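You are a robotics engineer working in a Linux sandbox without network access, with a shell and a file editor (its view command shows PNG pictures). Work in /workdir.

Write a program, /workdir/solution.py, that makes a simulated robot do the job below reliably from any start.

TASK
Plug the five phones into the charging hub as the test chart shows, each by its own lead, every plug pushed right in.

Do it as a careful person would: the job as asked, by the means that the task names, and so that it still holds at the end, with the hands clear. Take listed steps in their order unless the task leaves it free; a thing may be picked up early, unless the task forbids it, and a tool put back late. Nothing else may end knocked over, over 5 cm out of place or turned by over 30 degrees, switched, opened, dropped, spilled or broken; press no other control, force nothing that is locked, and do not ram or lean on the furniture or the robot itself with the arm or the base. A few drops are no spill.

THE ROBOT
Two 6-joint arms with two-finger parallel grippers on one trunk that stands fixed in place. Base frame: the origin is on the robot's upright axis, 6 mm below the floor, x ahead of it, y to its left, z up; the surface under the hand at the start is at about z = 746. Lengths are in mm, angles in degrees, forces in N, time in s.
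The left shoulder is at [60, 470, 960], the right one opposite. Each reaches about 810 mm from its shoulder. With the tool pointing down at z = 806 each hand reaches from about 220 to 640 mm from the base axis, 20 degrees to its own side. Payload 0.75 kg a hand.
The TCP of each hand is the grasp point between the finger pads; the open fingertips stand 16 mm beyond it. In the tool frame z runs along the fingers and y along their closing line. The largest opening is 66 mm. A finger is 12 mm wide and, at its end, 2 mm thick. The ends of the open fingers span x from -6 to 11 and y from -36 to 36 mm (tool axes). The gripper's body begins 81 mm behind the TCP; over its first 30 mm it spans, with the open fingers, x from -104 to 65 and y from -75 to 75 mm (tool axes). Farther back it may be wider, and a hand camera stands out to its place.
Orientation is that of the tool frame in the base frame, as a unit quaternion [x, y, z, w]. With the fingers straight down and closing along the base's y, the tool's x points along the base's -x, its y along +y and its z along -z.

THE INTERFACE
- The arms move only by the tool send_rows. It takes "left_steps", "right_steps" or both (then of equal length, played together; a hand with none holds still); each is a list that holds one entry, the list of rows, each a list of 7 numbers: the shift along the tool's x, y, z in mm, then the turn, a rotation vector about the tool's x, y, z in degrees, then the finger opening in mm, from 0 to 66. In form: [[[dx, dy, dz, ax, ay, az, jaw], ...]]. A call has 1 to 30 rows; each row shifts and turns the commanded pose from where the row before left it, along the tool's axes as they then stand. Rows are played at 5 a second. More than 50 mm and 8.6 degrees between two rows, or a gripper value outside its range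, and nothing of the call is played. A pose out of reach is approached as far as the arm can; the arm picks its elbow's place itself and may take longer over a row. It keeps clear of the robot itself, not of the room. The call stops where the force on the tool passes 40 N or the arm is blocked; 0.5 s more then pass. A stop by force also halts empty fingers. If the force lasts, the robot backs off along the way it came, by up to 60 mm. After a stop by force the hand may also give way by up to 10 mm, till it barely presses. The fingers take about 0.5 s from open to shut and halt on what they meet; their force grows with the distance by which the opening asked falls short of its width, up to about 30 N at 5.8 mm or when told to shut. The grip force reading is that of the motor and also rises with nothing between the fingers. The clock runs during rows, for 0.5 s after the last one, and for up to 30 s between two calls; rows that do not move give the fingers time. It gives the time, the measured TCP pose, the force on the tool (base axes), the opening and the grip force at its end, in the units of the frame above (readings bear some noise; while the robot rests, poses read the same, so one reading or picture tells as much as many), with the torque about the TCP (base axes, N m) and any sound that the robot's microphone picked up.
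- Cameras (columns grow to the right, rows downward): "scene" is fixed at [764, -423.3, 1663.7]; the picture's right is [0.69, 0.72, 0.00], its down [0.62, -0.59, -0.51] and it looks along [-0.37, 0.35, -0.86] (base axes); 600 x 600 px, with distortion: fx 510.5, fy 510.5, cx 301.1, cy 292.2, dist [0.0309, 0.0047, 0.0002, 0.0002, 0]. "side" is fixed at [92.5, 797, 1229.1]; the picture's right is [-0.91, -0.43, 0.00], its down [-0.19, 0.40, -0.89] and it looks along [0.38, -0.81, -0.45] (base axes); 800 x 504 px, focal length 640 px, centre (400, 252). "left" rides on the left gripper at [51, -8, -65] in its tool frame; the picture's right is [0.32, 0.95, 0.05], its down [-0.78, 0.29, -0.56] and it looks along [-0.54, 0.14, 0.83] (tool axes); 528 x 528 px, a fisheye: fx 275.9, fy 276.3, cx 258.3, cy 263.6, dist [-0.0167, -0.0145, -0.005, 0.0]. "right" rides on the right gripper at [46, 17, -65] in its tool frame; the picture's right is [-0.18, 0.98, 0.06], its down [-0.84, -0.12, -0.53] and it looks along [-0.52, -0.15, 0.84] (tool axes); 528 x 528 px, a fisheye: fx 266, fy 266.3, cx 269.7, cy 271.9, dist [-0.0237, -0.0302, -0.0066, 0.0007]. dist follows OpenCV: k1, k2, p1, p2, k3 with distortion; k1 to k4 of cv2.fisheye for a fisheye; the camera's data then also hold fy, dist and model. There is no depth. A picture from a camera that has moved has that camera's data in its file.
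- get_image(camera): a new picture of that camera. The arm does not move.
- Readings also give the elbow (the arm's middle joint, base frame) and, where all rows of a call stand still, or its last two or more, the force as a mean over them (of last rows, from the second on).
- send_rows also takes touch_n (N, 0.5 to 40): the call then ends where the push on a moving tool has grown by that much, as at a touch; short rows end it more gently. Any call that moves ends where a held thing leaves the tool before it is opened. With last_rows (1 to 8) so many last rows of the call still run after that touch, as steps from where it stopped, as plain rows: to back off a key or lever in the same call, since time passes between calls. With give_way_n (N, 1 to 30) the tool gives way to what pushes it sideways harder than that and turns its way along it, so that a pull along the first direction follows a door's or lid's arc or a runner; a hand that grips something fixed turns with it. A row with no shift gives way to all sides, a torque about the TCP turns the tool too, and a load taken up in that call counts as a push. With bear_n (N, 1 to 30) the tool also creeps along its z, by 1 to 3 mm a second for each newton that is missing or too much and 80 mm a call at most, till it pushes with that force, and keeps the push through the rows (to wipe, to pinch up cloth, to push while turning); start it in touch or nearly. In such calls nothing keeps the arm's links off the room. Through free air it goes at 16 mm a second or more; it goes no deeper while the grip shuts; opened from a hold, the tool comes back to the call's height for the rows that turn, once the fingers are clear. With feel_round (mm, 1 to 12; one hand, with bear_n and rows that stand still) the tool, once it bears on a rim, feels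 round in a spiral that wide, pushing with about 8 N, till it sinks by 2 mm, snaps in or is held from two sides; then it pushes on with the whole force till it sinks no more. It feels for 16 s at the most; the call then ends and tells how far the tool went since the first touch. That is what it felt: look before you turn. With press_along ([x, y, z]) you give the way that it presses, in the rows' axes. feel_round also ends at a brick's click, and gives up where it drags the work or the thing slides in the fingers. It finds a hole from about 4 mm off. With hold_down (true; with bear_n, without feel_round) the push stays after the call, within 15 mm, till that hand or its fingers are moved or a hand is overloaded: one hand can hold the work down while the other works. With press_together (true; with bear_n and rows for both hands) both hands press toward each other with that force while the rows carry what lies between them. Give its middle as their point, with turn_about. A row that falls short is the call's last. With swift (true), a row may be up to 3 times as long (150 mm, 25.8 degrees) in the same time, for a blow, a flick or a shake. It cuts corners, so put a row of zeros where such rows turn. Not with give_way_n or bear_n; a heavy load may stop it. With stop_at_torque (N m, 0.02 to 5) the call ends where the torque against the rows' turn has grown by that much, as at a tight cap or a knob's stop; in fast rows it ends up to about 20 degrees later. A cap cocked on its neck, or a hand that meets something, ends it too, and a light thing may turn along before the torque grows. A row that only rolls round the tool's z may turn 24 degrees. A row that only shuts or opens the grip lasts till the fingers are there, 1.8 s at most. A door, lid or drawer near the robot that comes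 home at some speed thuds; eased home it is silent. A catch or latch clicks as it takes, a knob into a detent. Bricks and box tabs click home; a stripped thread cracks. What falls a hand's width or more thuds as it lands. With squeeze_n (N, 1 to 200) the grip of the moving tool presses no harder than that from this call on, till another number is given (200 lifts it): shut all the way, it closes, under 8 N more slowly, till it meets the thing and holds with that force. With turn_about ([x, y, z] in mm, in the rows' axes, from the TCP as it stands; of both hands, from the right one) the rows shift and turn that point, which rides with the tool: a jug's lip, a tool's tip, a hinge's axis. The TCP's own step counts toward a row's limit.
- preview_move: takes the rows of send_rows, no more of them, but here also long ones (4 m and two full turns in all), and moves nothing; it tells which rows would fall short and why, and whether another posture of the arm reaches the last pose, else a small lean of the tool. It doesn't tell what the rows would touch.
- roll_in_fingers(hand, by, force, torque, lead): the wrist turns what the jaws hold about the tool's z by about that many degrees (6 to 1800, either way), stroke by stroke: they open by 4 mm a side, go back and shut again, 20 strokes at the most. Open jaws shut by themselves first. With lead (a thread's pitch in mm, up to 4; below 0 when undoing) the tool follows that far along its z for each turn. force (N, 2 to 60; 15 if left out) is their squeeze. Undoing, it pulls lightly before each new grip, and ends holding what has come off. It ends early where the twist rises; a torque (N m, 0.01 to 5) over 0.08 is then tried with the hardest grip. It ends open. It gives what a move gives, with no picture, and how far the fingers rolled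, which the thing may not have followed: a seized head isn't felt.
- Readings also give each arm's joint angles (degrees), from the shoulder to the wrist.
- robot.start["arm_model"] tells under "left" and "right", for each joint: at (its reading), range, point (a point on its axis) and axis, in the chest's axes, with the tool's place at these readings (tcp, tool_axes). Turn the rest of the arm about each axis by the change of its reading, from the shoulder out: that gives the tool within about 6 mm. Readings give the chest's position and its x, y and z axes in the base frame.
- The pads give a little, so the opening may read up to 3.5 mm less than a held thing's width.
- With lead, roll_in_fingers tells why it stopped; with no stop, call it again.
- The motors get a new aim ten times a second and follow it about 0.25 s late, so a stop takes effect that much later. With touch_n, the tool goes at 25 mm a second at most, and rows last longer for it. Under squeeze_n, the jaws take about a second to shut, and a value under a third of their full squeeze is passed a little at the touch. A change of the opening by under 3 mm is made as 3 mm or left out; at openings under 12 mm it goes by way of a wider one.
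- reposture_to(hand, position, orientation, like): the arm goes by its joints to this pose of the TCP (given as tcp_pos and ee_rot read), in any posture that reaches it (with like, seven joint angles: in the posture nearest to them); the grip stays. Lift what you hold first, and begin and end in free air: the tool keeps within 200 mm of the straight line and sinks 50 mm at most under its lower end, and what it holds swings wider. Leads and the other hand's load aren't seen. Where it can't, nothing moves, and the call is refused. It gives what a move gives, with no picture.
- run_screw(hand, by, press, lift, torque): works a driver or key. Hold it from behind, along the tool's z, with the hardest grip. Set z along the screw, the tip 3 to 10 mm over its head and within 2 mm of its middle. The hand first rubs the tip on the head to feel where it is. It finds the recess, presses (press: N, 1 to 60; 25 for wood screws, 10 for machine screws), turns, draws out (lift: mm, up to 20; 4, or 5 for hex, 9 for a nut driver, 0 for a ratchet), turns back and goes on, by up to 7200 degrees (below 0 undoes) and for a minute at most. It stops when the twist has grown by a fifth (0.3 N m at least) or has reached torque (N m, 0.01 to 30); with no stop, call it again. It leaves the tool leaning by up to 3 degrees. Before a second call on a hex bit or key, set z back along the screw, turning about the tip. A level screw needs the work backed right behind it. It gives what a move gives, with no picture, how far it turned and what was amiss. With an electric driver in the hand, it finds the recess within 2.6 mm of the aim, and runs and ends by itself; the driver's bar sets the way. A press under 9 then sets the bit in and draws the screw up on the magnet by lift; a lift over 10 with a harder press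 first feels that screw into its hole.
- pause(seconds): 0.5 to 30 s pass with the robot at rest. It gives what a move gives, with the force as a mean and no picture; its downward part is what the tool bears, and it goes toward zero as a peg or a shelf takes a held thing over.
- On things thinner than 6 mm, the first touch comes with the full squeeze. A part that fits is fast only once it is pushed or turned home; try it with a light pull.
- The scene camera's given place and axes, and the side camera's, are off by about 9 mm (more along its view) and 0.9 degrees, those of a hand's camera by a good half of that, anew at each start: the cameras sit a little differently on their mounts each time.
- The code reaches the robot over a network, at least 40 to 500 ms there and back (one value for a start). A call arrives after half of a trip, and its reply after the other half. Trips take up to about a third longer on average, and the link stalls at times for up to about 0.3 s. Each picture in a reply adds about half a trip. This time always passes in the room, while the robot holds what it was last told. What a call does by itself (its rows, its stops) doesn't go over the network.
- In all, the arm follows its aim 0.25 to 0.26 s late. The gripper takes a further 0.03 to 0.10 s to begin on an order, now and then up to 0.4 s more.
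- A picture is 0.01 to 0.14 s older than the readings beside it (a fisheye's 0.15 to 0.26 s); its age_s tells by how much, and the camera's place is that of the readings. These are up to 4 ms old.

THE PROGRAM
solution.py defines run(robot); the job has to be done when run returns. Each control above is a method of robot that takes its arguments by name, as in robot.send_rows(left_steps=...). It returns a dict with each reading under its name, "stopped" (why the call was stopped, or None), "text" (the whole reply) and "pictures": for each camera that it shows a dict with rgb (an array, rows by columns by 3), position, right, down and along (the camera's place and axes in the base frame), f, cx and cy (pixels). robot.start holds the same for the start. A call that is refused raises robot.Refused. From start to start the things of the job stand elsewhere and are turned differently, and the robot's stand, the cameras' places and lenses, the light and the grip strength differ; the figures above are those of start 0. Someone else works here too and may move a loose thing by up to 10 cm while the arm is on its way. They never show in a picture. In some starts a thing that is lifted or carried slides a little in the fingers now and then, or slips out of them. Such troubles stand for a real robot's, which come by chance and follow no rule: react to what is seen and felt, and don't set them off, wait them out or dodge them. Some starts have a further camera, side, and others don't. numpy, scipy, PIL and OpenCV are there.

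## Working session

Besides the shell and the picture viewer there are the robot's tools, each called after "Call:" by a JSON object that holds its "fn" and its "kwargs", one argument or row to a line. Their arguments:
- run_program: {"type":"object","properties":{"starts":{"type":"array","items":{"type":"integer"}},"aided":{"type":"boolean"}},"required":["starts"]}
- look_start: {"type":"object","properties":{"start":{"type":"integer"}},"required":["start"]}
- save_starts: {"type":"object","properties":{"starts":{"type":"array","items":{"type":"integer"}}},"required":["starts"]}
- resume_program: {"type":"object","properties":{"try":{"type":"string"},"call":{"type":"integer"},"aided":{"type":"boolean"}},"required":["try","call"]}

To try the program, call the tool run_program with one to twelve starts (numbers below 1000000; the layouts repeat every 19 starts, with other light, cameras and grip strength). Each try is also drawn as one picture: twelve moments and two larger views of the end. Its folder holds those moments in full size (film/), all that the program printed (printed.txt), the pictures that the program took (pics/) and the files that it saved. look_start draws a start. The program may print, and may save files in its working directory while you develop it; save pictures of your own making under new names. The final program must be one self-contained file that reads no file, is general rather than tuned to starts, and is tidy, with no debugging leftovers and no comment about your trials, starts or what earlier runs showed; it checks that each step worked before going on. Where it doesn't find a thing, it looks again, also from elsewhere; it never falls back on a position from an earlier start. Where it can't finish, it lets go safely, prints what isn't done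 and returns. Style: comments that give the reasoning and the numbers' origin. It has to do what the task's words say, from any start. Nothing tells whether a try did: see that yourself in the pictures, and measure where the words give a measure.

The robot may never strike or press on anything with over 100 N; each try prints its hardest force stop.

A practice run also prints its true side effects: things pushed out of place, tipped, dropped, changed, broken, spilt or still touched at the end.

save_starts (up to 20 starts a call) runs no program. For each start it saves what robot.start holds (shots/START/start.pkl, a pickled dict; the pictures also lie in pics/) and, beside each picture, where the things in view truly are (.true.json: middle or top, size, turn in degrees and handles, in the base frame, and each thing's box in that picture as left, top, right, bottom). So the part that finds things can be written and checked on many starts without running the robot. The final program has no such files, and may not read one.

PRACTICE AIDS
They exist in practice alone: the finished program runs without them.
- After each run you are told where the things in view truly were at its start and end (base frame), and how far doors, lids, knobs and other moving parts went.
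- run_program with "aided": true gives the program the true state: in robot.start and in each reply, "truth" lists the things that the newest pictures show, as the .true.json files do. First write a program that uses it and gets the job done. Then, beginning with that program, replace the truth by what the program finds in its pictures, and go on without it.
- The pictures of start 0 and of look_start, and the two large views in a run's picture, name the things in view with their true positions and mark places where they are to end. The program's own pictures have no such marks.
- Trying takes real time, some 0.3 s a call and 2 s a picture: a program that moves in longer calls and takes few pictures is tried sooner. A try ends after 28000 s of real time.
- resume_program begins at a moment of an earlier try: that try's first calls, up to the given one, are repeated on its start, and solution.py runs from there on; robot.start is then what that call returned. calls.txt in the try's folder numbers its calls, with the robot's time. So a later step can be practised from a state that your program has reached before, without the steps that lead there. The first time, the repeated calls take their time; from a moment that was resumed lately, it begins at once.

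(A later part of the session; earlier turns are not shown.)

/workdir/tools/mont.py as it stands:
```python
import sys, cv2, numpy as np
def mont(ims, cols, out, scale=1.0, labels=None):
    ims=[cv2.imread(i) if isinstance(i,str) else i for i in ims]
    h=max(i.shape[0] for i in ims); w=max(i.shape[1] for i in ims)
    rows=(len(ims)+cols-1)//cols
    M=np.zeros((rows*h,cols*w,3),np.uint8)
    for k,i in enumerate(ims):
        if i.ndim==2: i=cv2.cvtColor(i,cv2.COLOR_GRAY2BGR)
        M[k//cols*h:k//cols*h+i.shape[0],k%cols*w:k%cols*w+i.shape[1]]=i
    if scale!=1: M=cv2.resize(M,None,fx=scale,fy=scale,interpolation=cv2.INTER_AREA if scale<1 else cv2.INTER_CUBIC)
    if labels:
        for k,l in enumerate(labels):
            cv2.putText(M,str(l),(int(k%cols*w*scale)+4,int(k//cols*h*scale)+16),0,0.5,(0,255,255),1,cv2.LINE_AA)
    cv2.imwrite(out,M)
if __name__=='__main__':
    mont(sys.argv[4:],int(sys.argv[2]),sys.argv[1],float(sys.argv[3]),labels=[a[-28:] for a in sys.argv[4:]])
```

View /workdir/v/a.png

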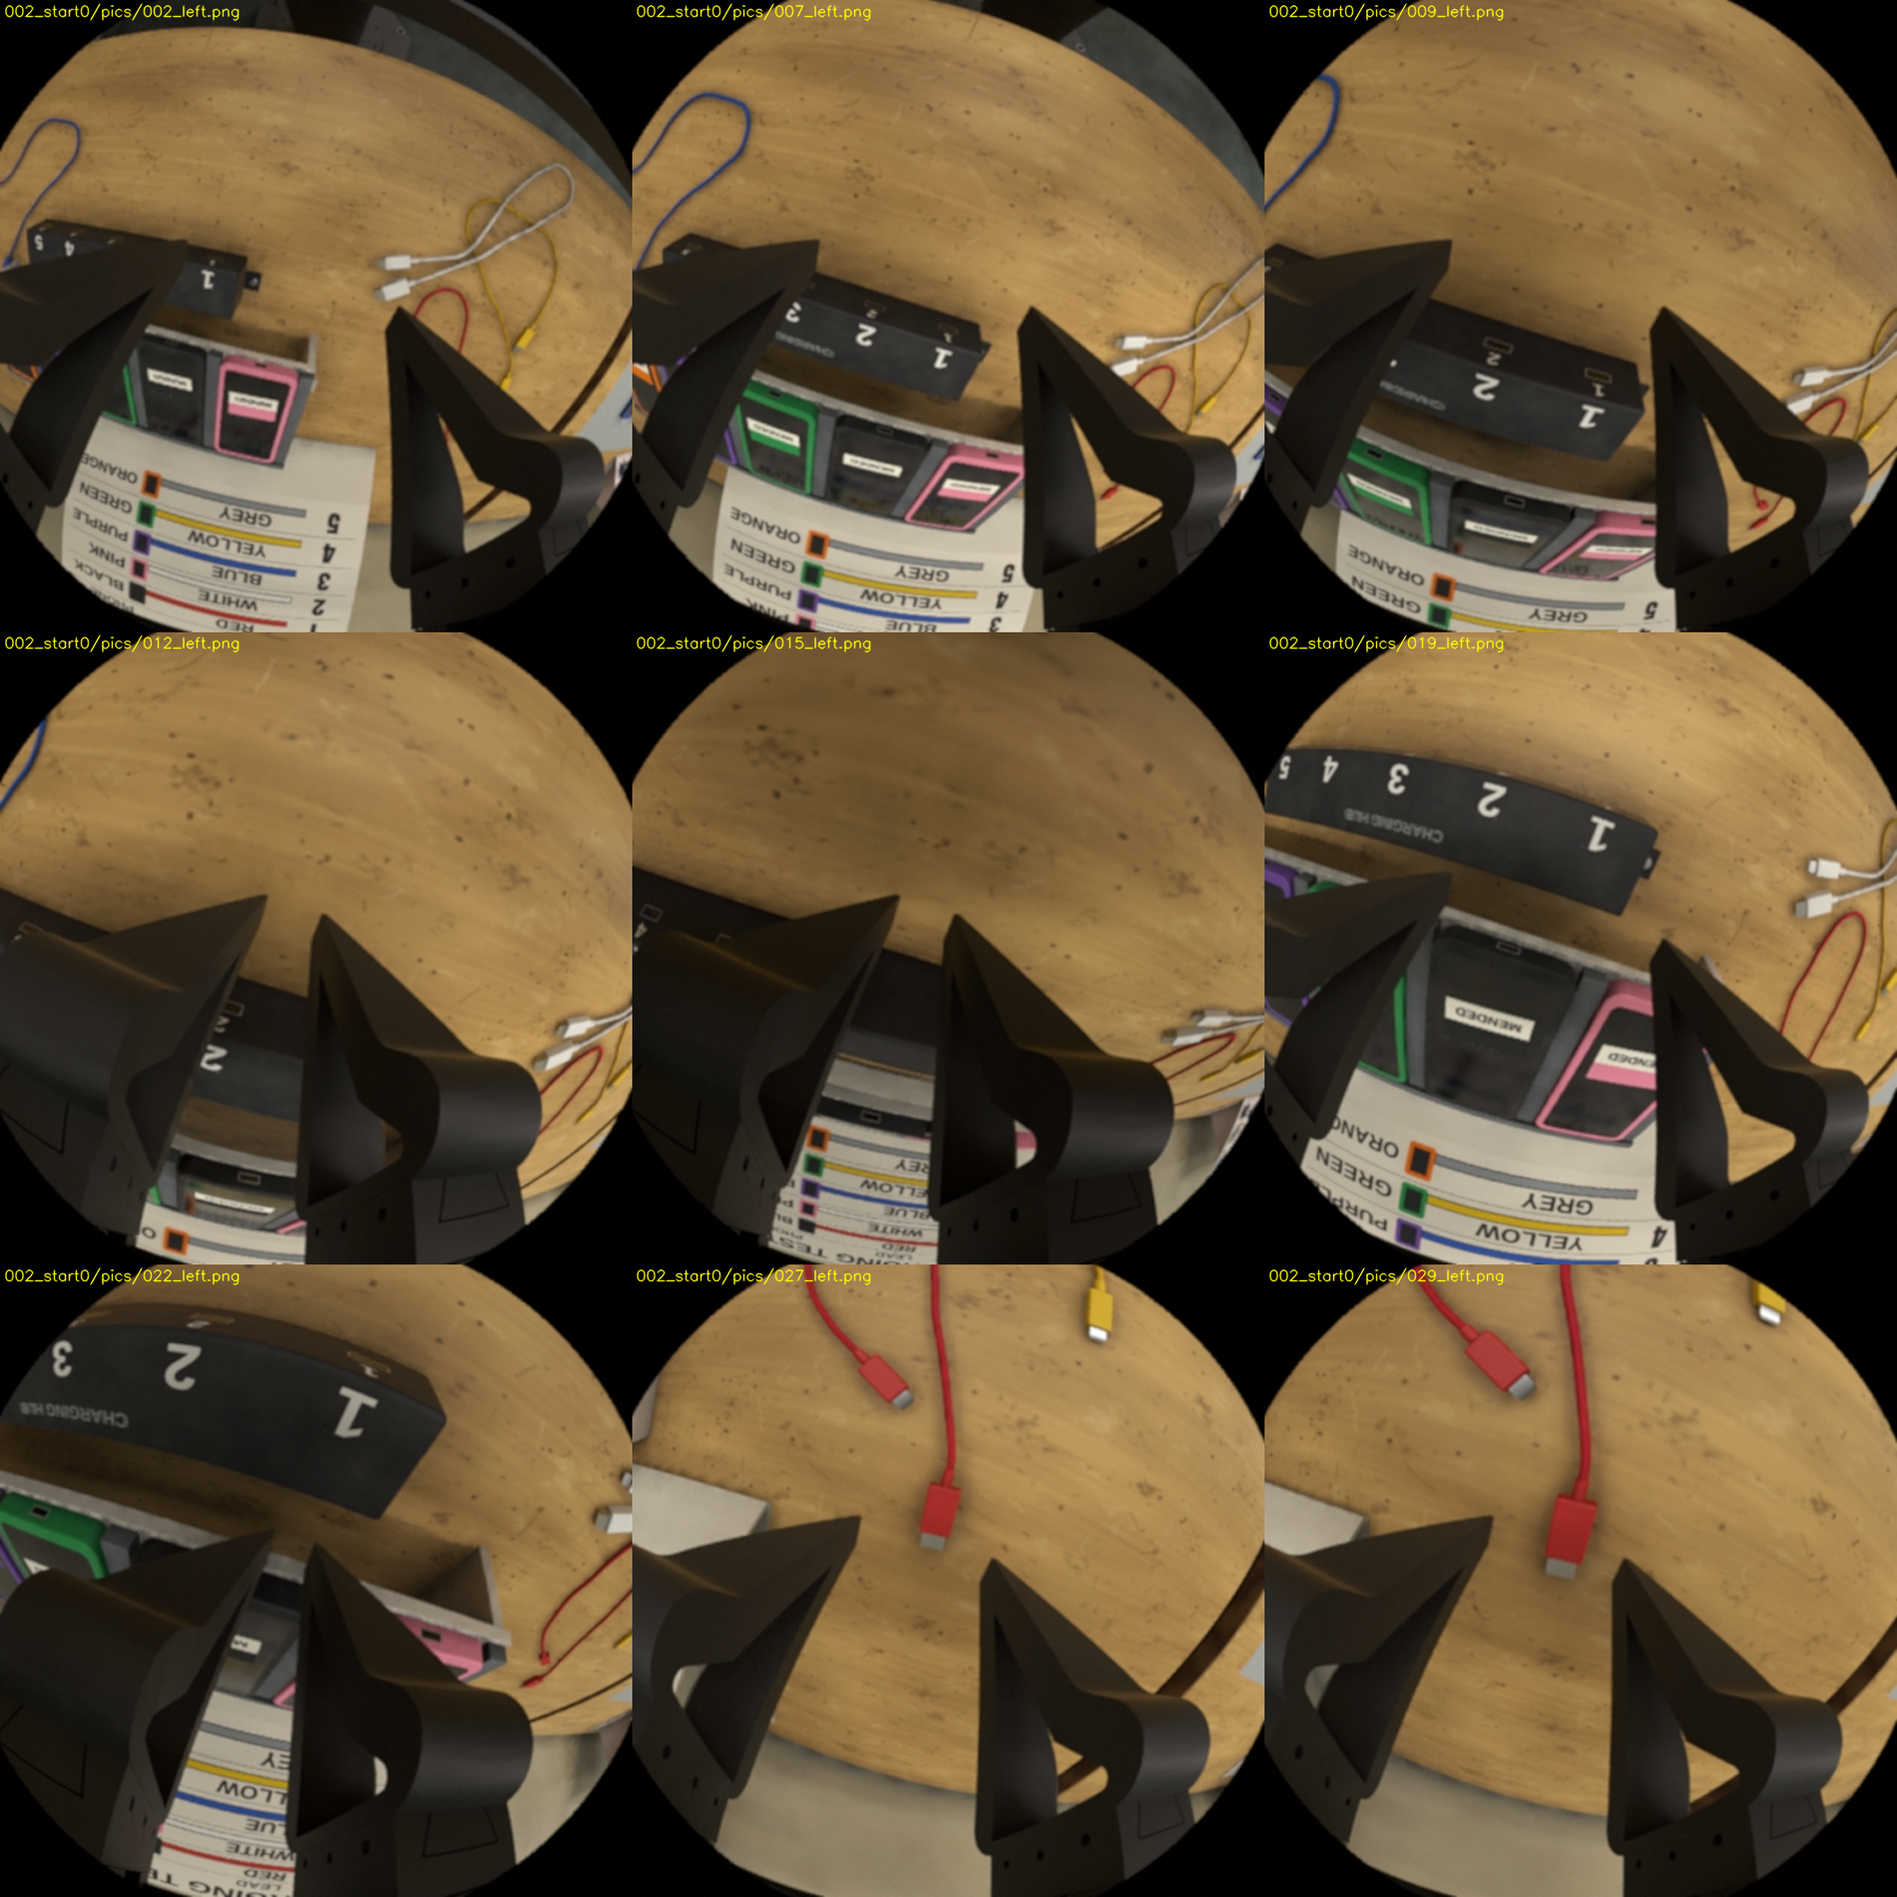

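```bash
cd /workdir; cat > tools/cams.py <<'E'
import pickle,numpy as np
from scipy.spatial.transform import Rotation as Rot
np.set_printoptions(suppress=True,linewidth=200)
for s in range(20):
    d=pickle.load(open(f'shots/{s}/start.pkl','rb'))
    o=f'{s:2d} '
    for h in ('left','right'):
        R=Rot.from_quat(d[h+'_ee_rot']).as_matrix();p=np.array(d[h+'_tcp_pos']);c=d['pictures'][h]
        o+=f"{(R.T@(c['position']-p)).round(0)} {(R.T@c['along']).round(2)} r{(R.T@c['right']).round(2)[0]} f{c['f']} {c.get('model')} {c['rgb'].shape[:2]} tcp{p.round(0)} | "
    print(o,'side' in d['pictures'],d['chest position'],d['arm_model']['left']['point'][1])
E
python3 tools/cams.py;  python3 tools/mont.py v/a.png 5 0.7 shots/{1,2,3,5,6,7,8,9,11,12}/pics/000_{left,right}.png
```

```text
 0 [ 50.  -9. -64.] [-0.54  0.14  0.83] r0.32 f275.9 fisheye (528, 528) tcp[ 312.  168. 1084.] | [ 47.  18. -65.] [-0.52 -0.15  0.84] r-0.18 f266.0 fisheye (528, 528) tcp[ 319. -151. 1041.] |  True [-0.1, 0.0, 960.0] [60.0, 470.0, 0.0]
 1 [ 44. -15. -63.] [-0.65  0.12  0.75] r0.2 f263.0 fisheye (528, 528) tcp[ 350.  229. 1056.] | [ 52.  18. -66.] [-0.53 -0.1   0.84] r-0.3 f259.8 fisheye (528, 528) tcp[ 332. -119.  984.] |  True [0.2, 0.1, 960.1] [60.0, 470.0, 0.0]
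 2 [ 43. -11. -62.] [-0.61  0.23  0.75] r0.32 f249.2 fisheye (528, 528) tcp[ 362.  209. 1052.] | [ 47.  17. -64.] [-0.52 -0.16  0.84] r-0.21 f287.0 fisheye (528, 528) tcp[ 343.  -81. 1005.] |  True [-0.2, 0.1, 960.0] [60.0, 470.0, 0.0]
 3 [ 53. -10. -63.] [-0.61  0.16  0.77] r0.19 f253.7 fisheye (528, 528) tcp[ 341.  243. 1079.] | [ 56.  10. -66.] [-0.64 -0.14  0.76] r-0.27 f263.6 fisheye (528, 528) tcp[ 335. -106.  994.] |  True [-0.0, 0.0, 960.0] [60.0, 470.0, 0.0]
 4 [ 43. -20. -64.] [-0.61  0.13  0.78] r0.21 f285.6 fisheye (528, 528) tcp[ 264.  120. 1086.] | [ 52.  18. -63.] [-0.62 -0.18  0.76] r-0.21 f264.4 fisheye (528, 528) tcp[ 338.  -99. 1020.] |  True [-0.0, 0.1, 960.0] [60.0, 470.0, 0.0]
 5 [ 51. -14. -66.] [-0.54  0.08  0.84] r0.19 f288.7 fisheye (528, 528) tcp[ 426.  354. 1064.] | [ 53.   8. -67.] [-0.59 -0.19  0.79] r-0.21 f255.5 fisheye (528, 528) tcp[ 340.  -93. 1011.] |  True [0.0, -0.0, 959.9] [60.0, 470.0, 0.0]
 6 [ 48. -15. -68.] [-0.59  0.15  0.8 ] r0.24 f271.1 fisheye (528, 528) tcp[ 315.  162. 1096.] | [ 50.   7. -65.] [-0.62 -0.19  0.76] r-0.26 f262.9 fisheye (528, 528) tcp[ 314. -162. 1045.] |  True [-0.2, 0.1, 960.1] [60.0, 470.0, 0.0]
 7 [ 51. -13. -67.] [-0.55  0.11  0.82] r0.22 f279.7 fisheye (528, 528) tcp[ 363.  361. 1079.] | [ 52.  15. -68.] [-0.59 -0.11  0.8 ] r-0.15 f261.7 fisheye (528, 528) tcp[350. -34. 955.] |  True [0.2, 0.0, 959.9] [60.0, 470.0, 0.0]
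 8 [ 43. -19. -66.] [-0.61  0.22  0.76] r0.35 f274.2 fisheye (528, 528) tcp[ 341.   92. 1032.] | [ 53.  19. -67.] [-0.62 -0.17  0.76] r-0.27 f267.9 fisheye (528, 528) tcp[ 349. -230. 1082.] |  True [-0.1, 0.1, 959.9] [60.0, 470.0, 0.0]
 9 [ 52. -15. -64.] [-0.58  0.15  0.8 ] r0.18 f275.5 fisheye (528, 528) tcp[ 415.  243. 1014.] | [ 55.  12. -67.] [-0.6  -0.16  0.78] r-0.19 f262.2 fisheye (528, 528) tcp[ 275.  -87. 1075.] |  True [-0.0, -0.0, 959.9] [60.0, 470.0, 0.0]
10 [ 49. -19. -67.] [-0.55  0.15  0.82] r0.21 f263.3 fisheye (528, 528) tcp[448. 355. 984.] | [ 49.  11. -64.] [-0.63 -0.18  0.75] r-0.25 f248.2 fisheye (528, 528) tcp[345. -64. 994.] |  True [-0.0, 0.0, 959.9] [60.0, 470.0, 0.0]
11 [ 47.  -8. -63.] [-0.63  0.21  0.75] r0.24 f275.5 fisheye (528, 528) tcp[ 303.  184. 1087.] | [ 53.  18. -69.] [-0.54 -0.09  0.84] r-0.19 f241.9 fisheye (528, 528) tcp[ 280.  -67. 1047.] |  True [-0.1, -0.0, 960.0] [60.0, 470.0, 0.0]
12 [ 52. -13. -64.] [-0.63  0.15  0.76] r0.23 f270.4 fisheye (528, 528) tcp[ 306.  736. 1011.] | [ 54.  19. -68.] [-0.5  -0.16  0.85] r-0.19 f263.8 fisheye (528, 528) tcp[ 280.  -70. 1066.] |  True [-0.1, 0.1, 960.1] [60.0, 470.0, 0.0]
13 [ 52.  -9. -67.] [-0.6   0.11  0.8 ] r0.29 f269.6 fisheye (528, 528) tcp[ 331.  361. 1003.] | [ 49.  15. -64.] [-0.54 -0.21  0.81] r-0.23 f278.7 fisheye (528, 528) tcp[349. -36. 966.] |  True [0.0, 0.1, 959.8] [60.0, 470.0, 0.0]
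14 [ 48. -16. -67.] [-0.61  0.21  0.77] r0.21 f264.1 fisheye (528, 528) tcp[ 271.  104. 1060.] | [ 53.  15. -67.] [-0.62 -0.23  0.75] r-0.3 f284.3 fisheye (528, 528) tcp[ 328. -129. 1045.] |  True [-0.2, 0.1, 960.0] [60.0, 470.0, 0.0]
15 [ 53. -13. -65.] [-0.59  0.15  0.79] r0.32 f274.8 fisheye (528, 528) tcp[ 325.  139. 1042.] | [ 50.  15. -64.] [-0.56 -0.12  0.82] r-0.31 f277.5 fisheye (528, 528) tcp[ 310. -170. 1086.] |  True [0.1, 0.1, 960.1] [60.0, 470.0, 0.0]
16 [ 47. -14. -64.] [-0.52  0.14  0.84] r0.27 f271.9 fisheye (528, 528) tcp[ 313.  166. 1060.] | [ 47.  18. -66.] [-0.63 -0.12  0.76] r-0.28 f277.3 fisheye (528, 528) tcp[ 403. -188.  970.] |  True [-0.1, -0.1, 960.0] [60.0, 470.0, 0.0]
17 [ 51. -20. -65.] [-0.55  0.1   0.83] r0.2 f266.6 fisheye (528, 528) tcp[ 342.  240. 1043.] | [ 57.  10. -68.] [-0.51 -0.2   0.84] r-0.21 f276.7 fisheye (528, 528) tcp[ 282.  -59. 1053.] |  True [0.1, 0.0, 960.1] [60.0, 470.0, 0.0]
18 [ 55. -10. -68.] [-0.58  0.09  0.81] r0.22 f283.7 fisheye (528, 528) tcp[ 348.  232. 1085.] | [ 48.  20. -67.] [-0.56 -0.17  0.81] r-0.31 f273.6 fisheye (528, 528) tcp[ 269. -105. 1070.] |  True [0.3, 0.0, 960.1] [60.0, 470.0, 0.0]
19 [ 49. -13. -66.] [-0.61  0.18  0.77] r0.25 f297.6 fisheye (528, 528) tcp[ 268.  111. 1071.] | [ 53.  13. -63.] [-0.61 -0.22  0.76] r-0.3 f269.2 fisheye (528, 528) tcp[ 275.  -89. 1055.] |  True [-0.0, -0.1, 960.0] [60.0, 470.0, 0.0]
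```

View /workdir/v/a.png

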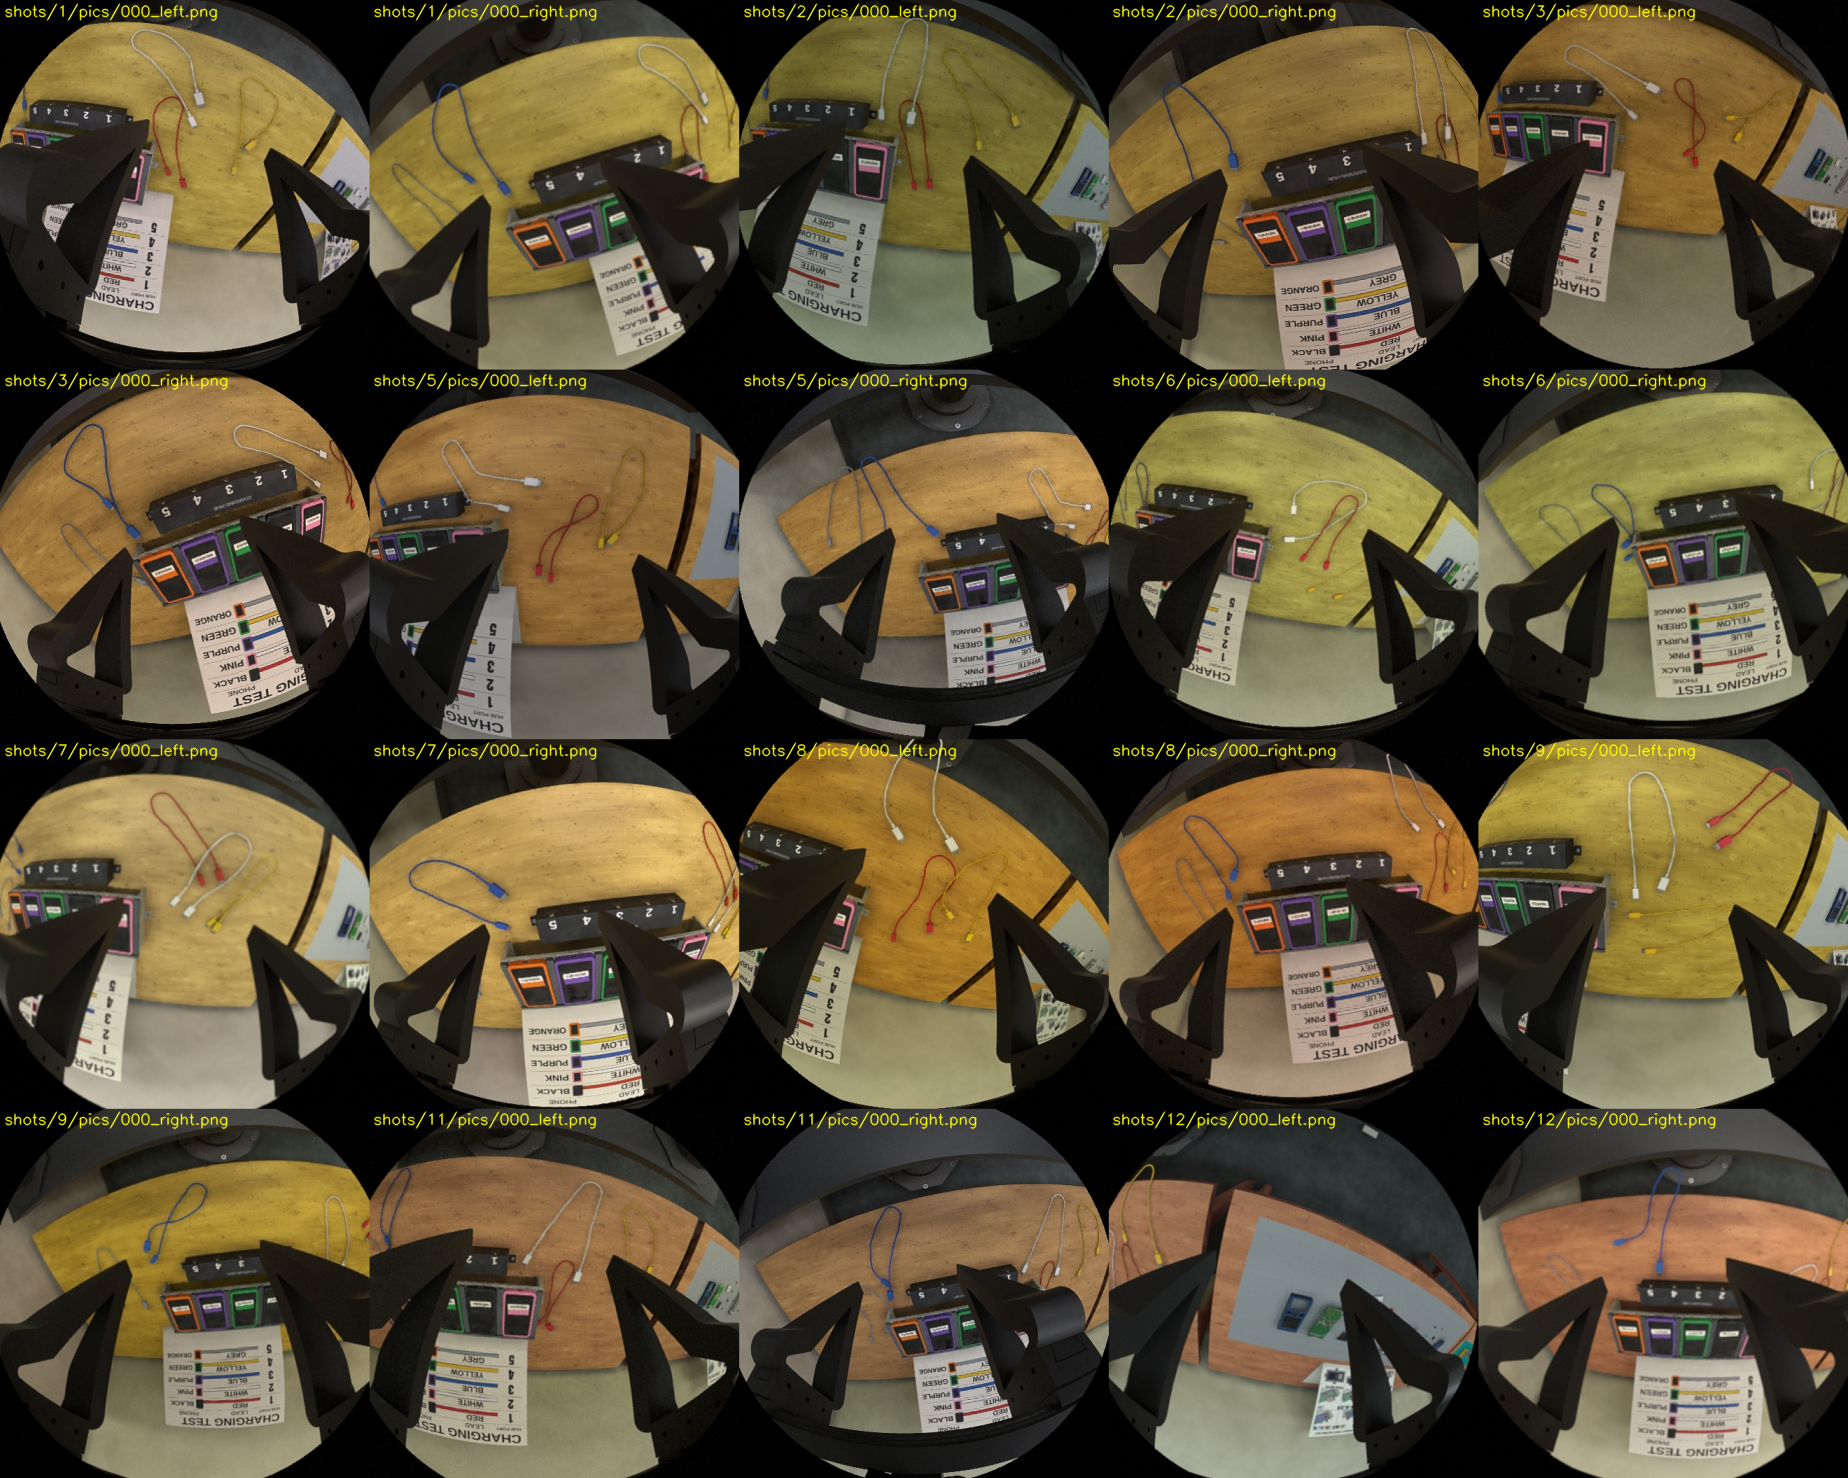

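```bash
cd /workdir; mkdir -p dev; cat > dev/base.py <<'E'
import numpy as np, pickle, os, sys, time
from scipy.spatial.transform import Rotation as Rot
np.set_printoptions(suppress=True,linewidth=200)
def rv(v): return Rot.from_rotvec(v).as_matrix()
def lg(R): return Rot.from_matrix(R).as_rotvec()
def down(yaw,pitch=0,roll=0):
    return Rot.from_euler('ZYX',[yaw,-pitch,roll],degrees=True).as_matrix()@np.diag([-1.,1,-1])
J6=[0,1,3,4,5,6]
class Kin:
    def __init__(s,start,h):
        m=start['arm_model'][h]
        s.q0=np.radians(m['at'])[J6];s.pt=np.array(m['point'])[J6]+[0,0,960];s.ax=np.array(m['axis'])[J6]
        s.ax/=np.linalg.norm(s.ax,axis=1)[:,None]
        s.p0=np.array(m['tcp'])+[0,0,960];s.R0=Rot.from_matrix(np.array(m['tool_axes']).T).as_matrix()
    def fk(s,q,full=False):
        R=np.eye(3);t=np.zeros(3);A=[];P=[]
        for j in range(6):
            A.append(R@s.ax[j]);P.append(R@s.pt[j]+t)
            Q=rv(s.ax[j]*(q[j]-s.q0[j]))
            t=t+R@(s.pt[j]-Q@s.pt[j]);R=R@Q
        p=R@s.p0+t
        if not full:return p,R@s.R0
        A=np.array(A);P=np.array(P)
        return p,R@s.R0,np.vstack([np.cross(A,p-P).T,A.T]),P
    def ik(s,p,R,q):
        q=np.array(q,float)
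        for i in range(40):
            a,B,J,_=s.fk(q,True)
            d=np.linalg.solve(J,np.r_[p-a,lg(R@B.T)])
            q+=d*min(1,.3/max(abs(d).max(),1e-9))
            if abs(d).max()<1e-7:break
        return q
LOG=[]
class Arm:
    def __init__(s,robot,h):
        s.r=robot;s.h=h;s.last=robot.start;s.k=Kin(robot.start,h)
        s.p,s.R=s.read();s.jaw=66
    def read(s):
        return np.array(s.last[s.h+'_tcp_pos']),Rot.from_quat(s.last[s.h+'_ee_rot']).as_matrix()
    def q(s): return s.k.ik(*s.read(),np.radians(s.last[s.h+'_joint angles'])[J6])
    def qc(s): return s.k.ik(s.p,s.R,s.q())
    def play(s,poses,**kw):
        rows=[]
        for p,R in poses:
            rows.append([*map(float,s.R.T@(p-s.p)),*map(float,np.degrees(lg(s.R.T@R))),float(s.jaw)]);s.p,s.R=p,R
        s.last=s.r.send_rows(**{s.h+'_steps':[rows]},**kw)
        LOG.append(dict(kind='move',h=s.h,p=s.p,R=s.R,jaw=s.jaw,r={k:v for k,v in s.last.items() if k not in('pictures',)}))
        if s.last['stopped']:print('STOP',s.last['stopped'])
    def go(s,p,R,jaw=None,step=30,rest=2,**kw):
        if jaw is not None:s.jaw=jaw
        p=np.array(p,float);w=lg(s.R.T@R)
        n=int(max(1,np.ceil(np.linalg.norm(p-s.p)/step),np.ceil(np.degrees(np.linalg.norm(w))/7)))
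        s.play([(s.p+(p-s.p)*k/n,s.R@rv(w*k/n)) for k in range(1,n+1)]+[(p,R)]*rest,**kw)
    def pic(s,tag=''):
        r=s.r.get_image(camera=s.h)
        LOG.append(dict(kind='pic',tag=tag,h=s.h,p=s.p,R=s.R,pic=r['pictures'][s.h],truth=r.get('truth'),r={k:v for k,v in s.last.items() if k not in('pictures',)}))
        return r
def save(robot): pickle.dump((dict(robot.start),LOG),open('log.pkl','wb'))
E
cat dev/base.py > solution.py; cat >> solution.py <<'E'
def run(robot):
    rng=np.random.default_rng(1)
    L=Arm(robot,'left');Rr=Arm(robot,'right')
    ph=[t for t in robot.start['truth'] if 'phone' in t['name']][0] if isinstance(robot.start['truth'],list) else None
    print(type(robot.start['truth']),ph)
    yaw=ph['yaw']+90;Z=rv([0,0,np.radians(yaw)])
    idx=['pink','black','green','purple','orange'].index(ph['name'].split()[0])
    c=np.array(ph['centre'])+Z@[0,(idx-2)*ph['size'][1]*.6,-ph['size'][1]*.5]
    try:
      for A,O,sg in((L,Rr,1),(Rr,L,-1)):
        O.go([330,-sg*400,1000],down(0))
        A.go([330,sg*200,1000],down(0))
        print(robot.preview_move(**{A.h+'_steps':[[[0,0,0,0,0,0,66]]]})['text'])
        print(robot.preview_move(**{A.h+'_steps':[[[-900,0,0,0,0,0,66]]]})['text'])
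        for k in range(14):
            A.go([rng.uniform(350,600),sg*rng.uniform(230,450),c[2]+rng.uniform(110,200)],down(rng.uniform(-50,50),rng.uniform(-15,15),rng.uniform(-15,15)));A.pic('far')
        A.go(c+Z@[-200,sg*150,150],down(yaw));A.pic('hub')
        for x,y,z,ya,pi in[(-200,0,150,0,0),(-190,100,80,0,0),(-185,100,35,0,0),(-175,50,30,0,0),(-175,0,30,0,0),(-175,-50,40,0,-10),(-180,20,50,-30,0),(-180,60,50,30,0),(-160,50,90,0,10),(-110,0,90,0,0),(-100,80,80,0,0),(-100,160,80,0,0),(-100,160,80,-20,20),(-100,80,80,0,20),(-60,100,140,0,0),(-60,0,140,0,0)]:
            A.go(c+Z@[x,sg*y,z],down(yaw+sg*ya,pi));A.pic('hub')
        A.go(c+Z@[-200,sg*50,140],down(yaw))
        A.go(c+Z@[-200,sg*50,60],down(yaw))
        q=A.qc()
        for j in range(6):
            for d in(1.5,2,1,0,-1,-1.5,-2,-1,0):
                qq=q.copy();qq[j]+=np.radians(d)
                A.play([A.k.fk(qq)]*4)
                if A is L: A.pic('j%d'%j)
        A.go(c+Z@[-200,sg*50,160],down(yaw))
    finally: save(robot)
E
```

```text
(no output)
```

Call:
{"fn": "run_program", "kwargs": {
  "starts": [3,2,5],
  "aided": true
}}

```text
start 3: the program ran to its end; ended at 458 s after 300 calls; force stops 0; side effects: none; picture: runs/003_start3/film.png
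truly, at the start (base frame, mm): red test lead middle [396.0, 341.0, 747.0]; wide red plug middle [514.0, 393.0, 749.0], turned -62.0 degrees; slim red plug middle [492.0, 363.0, 747.0], turned -117.0 degrees; white test lead middle [339.0, 108.0, 746.0]; wide white plug middle [356.0, 235.0, 748.0], turned -16.0 degrees; slim white plug middle [429.0, 206.0, 747.0], turned -32.0 degrees; blue test lead middle [272.0, -235.0, 746.0]; wide blue plug middle [423.0, -219.0, 748.0], turned -75.0 degrees; slim blue plug middle [347.0, -239.0, 747.0], turned -72.0 degrees; yellow test lead middle [290.0, 521.0, 747.0]; wide yellow plug middle [407.0, 474.0, 748.0], turned -93.0 degrees; slim yellow plug middle [366.0, 431.0, 747.0], turned -154.0 degrees; grey test lead middle [440.0, -349.0, 746.0]; wide grey plug middle [554.0, -266.0, 748.0], turned -54.0 degrees; slim grey plug middle [563.0, -385.0, 747.0], turned -101.0 degrees; purple phone middle [511.0, -99.0, 808.0], turned -87.0 degrees
truly, at the end (base frame, mm): red test lead middle [396.0, 341.0, 747.0]; wide red plug middle [514.0, 393.0, 749.0], turned -62.0 degrees; slim red plug middle [492.0, 363.0, 747.0], turned -117.0 degrees; white test lead middle [339.0, 110.0, 746.0]; wide white plug middle [356.0, 236.0, 748.0], turned -16.0 degrees; slim white plug middle [431.0, 209.0, 747.0], turned -34.0 degrees; blue test lead middle [272.0, -235.0, 746.0]; wide blue plug middle [423.0, -219.0, 748.0], turned -75.0 degrees; slim blue plug middle [347.0, -239.0, 747.0], turned -72.0 degrees; yellow test lead middle [290.0, 521.0, 747.0]; wide yellow plug middle [407.0, 474.0, 748.0], turned -93.0 degrees; slim yellow plug middle [366.0, 431.0, 747.0], turned -154.0 degrees; grey test lead middle [440.0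, -349.0, 746.0]; wide grey plug middle [554.0, -266.0, 748.0], turned -54.0 degrees; slim grey plug middle [563.0, -385.0, 747.0], turned -101.0 degrees; purple phone middle [511.0, -99.0, 808.0], turned -87.0 degrees
<class 'list'> {'name': 'purple phone', 'centre': [511.0, -99.0, 808.0], 'size': [66.0, 131.0, 13.0], 'yaw': -87.0, 'tilt': 0, 'foot_top_z': [802.0, 814.0]}
every row is in reach
left hand would fall short: row 1 (row 1: the arm is stretched; short by 684.0 mm and 0.0 degrees; no clear posture reaches the last pose from here)
every row is in reach
right hand would fall short: row 1 (row 1: the arm is stretched; short by 684.0 mm and 0.0 degrees; no clear posture reaches the last pose from here)

start 2: the program ran to its end; ended at 304 s after 300 calls; force stops 0; side effects: none; picture: runs/003_start2/film.png
truly, at the start (base frame, mm): red test lead middle [473.0, 240.0, 741.0]; wide red plug middle [578.0, 315.0, 744.0], turned -64.0 degrees; slim red plug middle [595.0, 277.0, 743.0], turned -64.0 degrees; white test lead middle [301.0, 166.0, 741.0]; wide white plug middle [421.0, 215.0, 744.0], turned -83.0 degrees; slim white plug middle [432.0, 149.0, 743.0], turned -77.0 degrees; blue test lead middle [326.0, -291.0, 741.0]; wide blue plug middle [428.0, -220.0, 744.0], turned -98.0 degrees; slim blue plug middle [467.0, -333.0, 743.0], turned -100.0 degrees; yellow test lead middle [308.0, 315.0, 741.0]; wide yellow plug middle [335.0, 443.0, 744.0], turned -37.0 degrees; slim yellow plug middle [428.0, 386.0, 743.0], turned -55.0 degrees; grey test lead middle [555.0, -356.0, 741.0]; slim grey plug middle [643.0, -343.0, 743.0], turned -18.0 degrees; purple phone middle [573.0, -89.0, 808.0], turned -84.0 degrees;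 green phone middle [564.0, -6.0, 808.0], turned -84.0 degrees
truly, at the end (base frame, mm): red test lead middle [473.0, 240.0, 741.0]; wide red plug middle [578.0, 315.0, 744.0], turned -64.0 degrees; slim red plug middle [595.0, 277.0, 743.0], turned -64.0 degrees; white test lead middle [301.0, 166.0, 741.0]; wide white plug middle [421.0, 215.0, 744.0], turned -83.0 degrees; slim white plug middle [432.0, 149.0, 743.0], turned -77.0 degrees; blue test lead middle [326.0, -291.0, 741.0]; wide blue plug middle [428.0, -220.0, 744.0], turned -98.0 degrees; slim blue plug middle [467.0, -333.0, 743.0], turned -100.0 degrees; yellow test lead middle [308.0, 315.0, 741.0]; wide yellow plug middle [335.0, 443.0, 744.0], turned -37.0 degrees; slim yellow plug middle [428.0, 386.0, 743.0], turned -55.0 degrees; grey test lead middle [555.0, -356.0, 741.0]; slim grey plug middle [643.0, -343.0, 743.0], turned -18.0 degrees; purple phone middle [573.0, -89.0, 808.0], turned -84.0 degrees; orange phone middle [582.0, -172.0, 808.0], turned -84.0 degrees
<class 'list'> {'name': 'purple phone', 'centre': [573.0, -89.0, 808.0], 'size': [70.0, 139.0, 14.0], 'yaw': -84.0, 'tilt': 0, 'foot_top_z': [801.0, 814.0]}
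every row is in reach
left hand would fall short: row 1 (row 1: the arm is stretched; short by 683.0 mm and 0.0 degrees; no clear posture reaches the last pose from here)
every row is in reach
right hand would fall short: row 1 (row 1: the arm is stretched; short by 685.0 mm and 0.0 degrees; no clear posture reaches the last pose from here)

start 5: the program ran to its end; ended at 360 s after 300 calls; force stops 0; side effects: none; picture: runs/003_start5/film.png
truly, at the start (base frame, mm): red test lead middle [531.0, 392.0, 734.0]; wide red plug middle [638.0, 346.0, 735.0], turned -87.0 degrees; slim red plug middle [654.0, 377.0, 734.0], turned -84.0 degrees; white test lead middle [422.0, 172.0, 733.0]; wide white plug middle [436.0, 306.0, 735.0], turned -1.0 degrees; slim white plug middle [497.0, 254.0, 734.0], turned -10.0 degrees; blue test lead middle [383.0, -219.0, 733.0]; wide blue plug middle [484.0, -131.0, 735.0], turned -52.0 degrees; slim blue plug middle [513.0, -259.0, 734.0], turned -109.0 degrees; yellow test lead middle [417.0, 501.0, 733.0]; wide yellow plug middle [532.0, 498.0, 735.0], turned -118.0 degrees; slim yellow plug middle [546.0, 474.0, 734.0], turned -84.0 degrees; grey test lead middle [381.0, -329.0, 733.0]; wide grey plug middle [515.0, -331.0, 735.0], turned -114.0 degrees; slim grey plug middle [475.0, -424.0, 734.0], turned -106.0 degrees; pink phone middle [594.0, 207.0, 798.0], turned -83.0 degrees
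truly, at the end (base frame, mm): red test lead middle [531.0, 392.0, 734.0]; wide red plug middle [638.0, 346.0, 735.0], turned -87.0 degrees; slim red plug middle [654.0, 377.0, 734.0], turned -84.0 degrees; white test lead middle [422.0, 172.0, 733.0]; wide white plug middle [436.0, 306.0, 735.0], turned -1.0 degrees; slim white plug middle [497.0, 254.0, 734.0], turned -10.0 degrees; blue test lead middle [383.0, -219.0, 733.0]; wide blue plug middle [484.0, -131.0, 735.0], turned -52.0 degrees; slim blue plug middle [513.0, -259.0, 734.0], turned -109.0 degrees; yellow test lead middle [417.0, 501.0, 733.0]; wide yellow plug middle [532.0, 498.0, 735.0], turned -118.0 degrees; slim yellow plug middle [546.0, 474.0, 734.0], turned -84.0 degrees; grey test lead middle [381.0, -329.0, 733.0]; wide grey plug middle [515.0, -331.0, 735.0], turned -114.0 degrees; slim grey plug middle [475.0, -424.0, 734.0], turned -106.0 degrees; orange phone middle [633.0, -119.0, 798.0], turned -83.0 degrees
<class 'list'> {'name': 'pink phone', 'centre': [594.0, 207.0, 798.0], 'size': [69.0, 137.0, 13.0], 'yaw': -83.0, 'tilt': 0, 'foot_top_z': [791.0, 805.0]}
every row is in reach
left hand would fall short: row 1 (row 1: the arm is stretched; short by 685.0 mm and 0.0 degrees; no clear posture reaches the last pose from here)
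every row is in reach
right hand would fall short: row 1 (row 1: the arm is stretched; short by 684.0 mm and 0.0 degrees; no clear posture reaches the last pose from here)
```

```bash
cd /workdir; ls runs; df -h . | tail -1
```

```text
002_start0
003_start2
003_start3
003_start5
/dev/vda        252G  1.9G   80G   3% /
```

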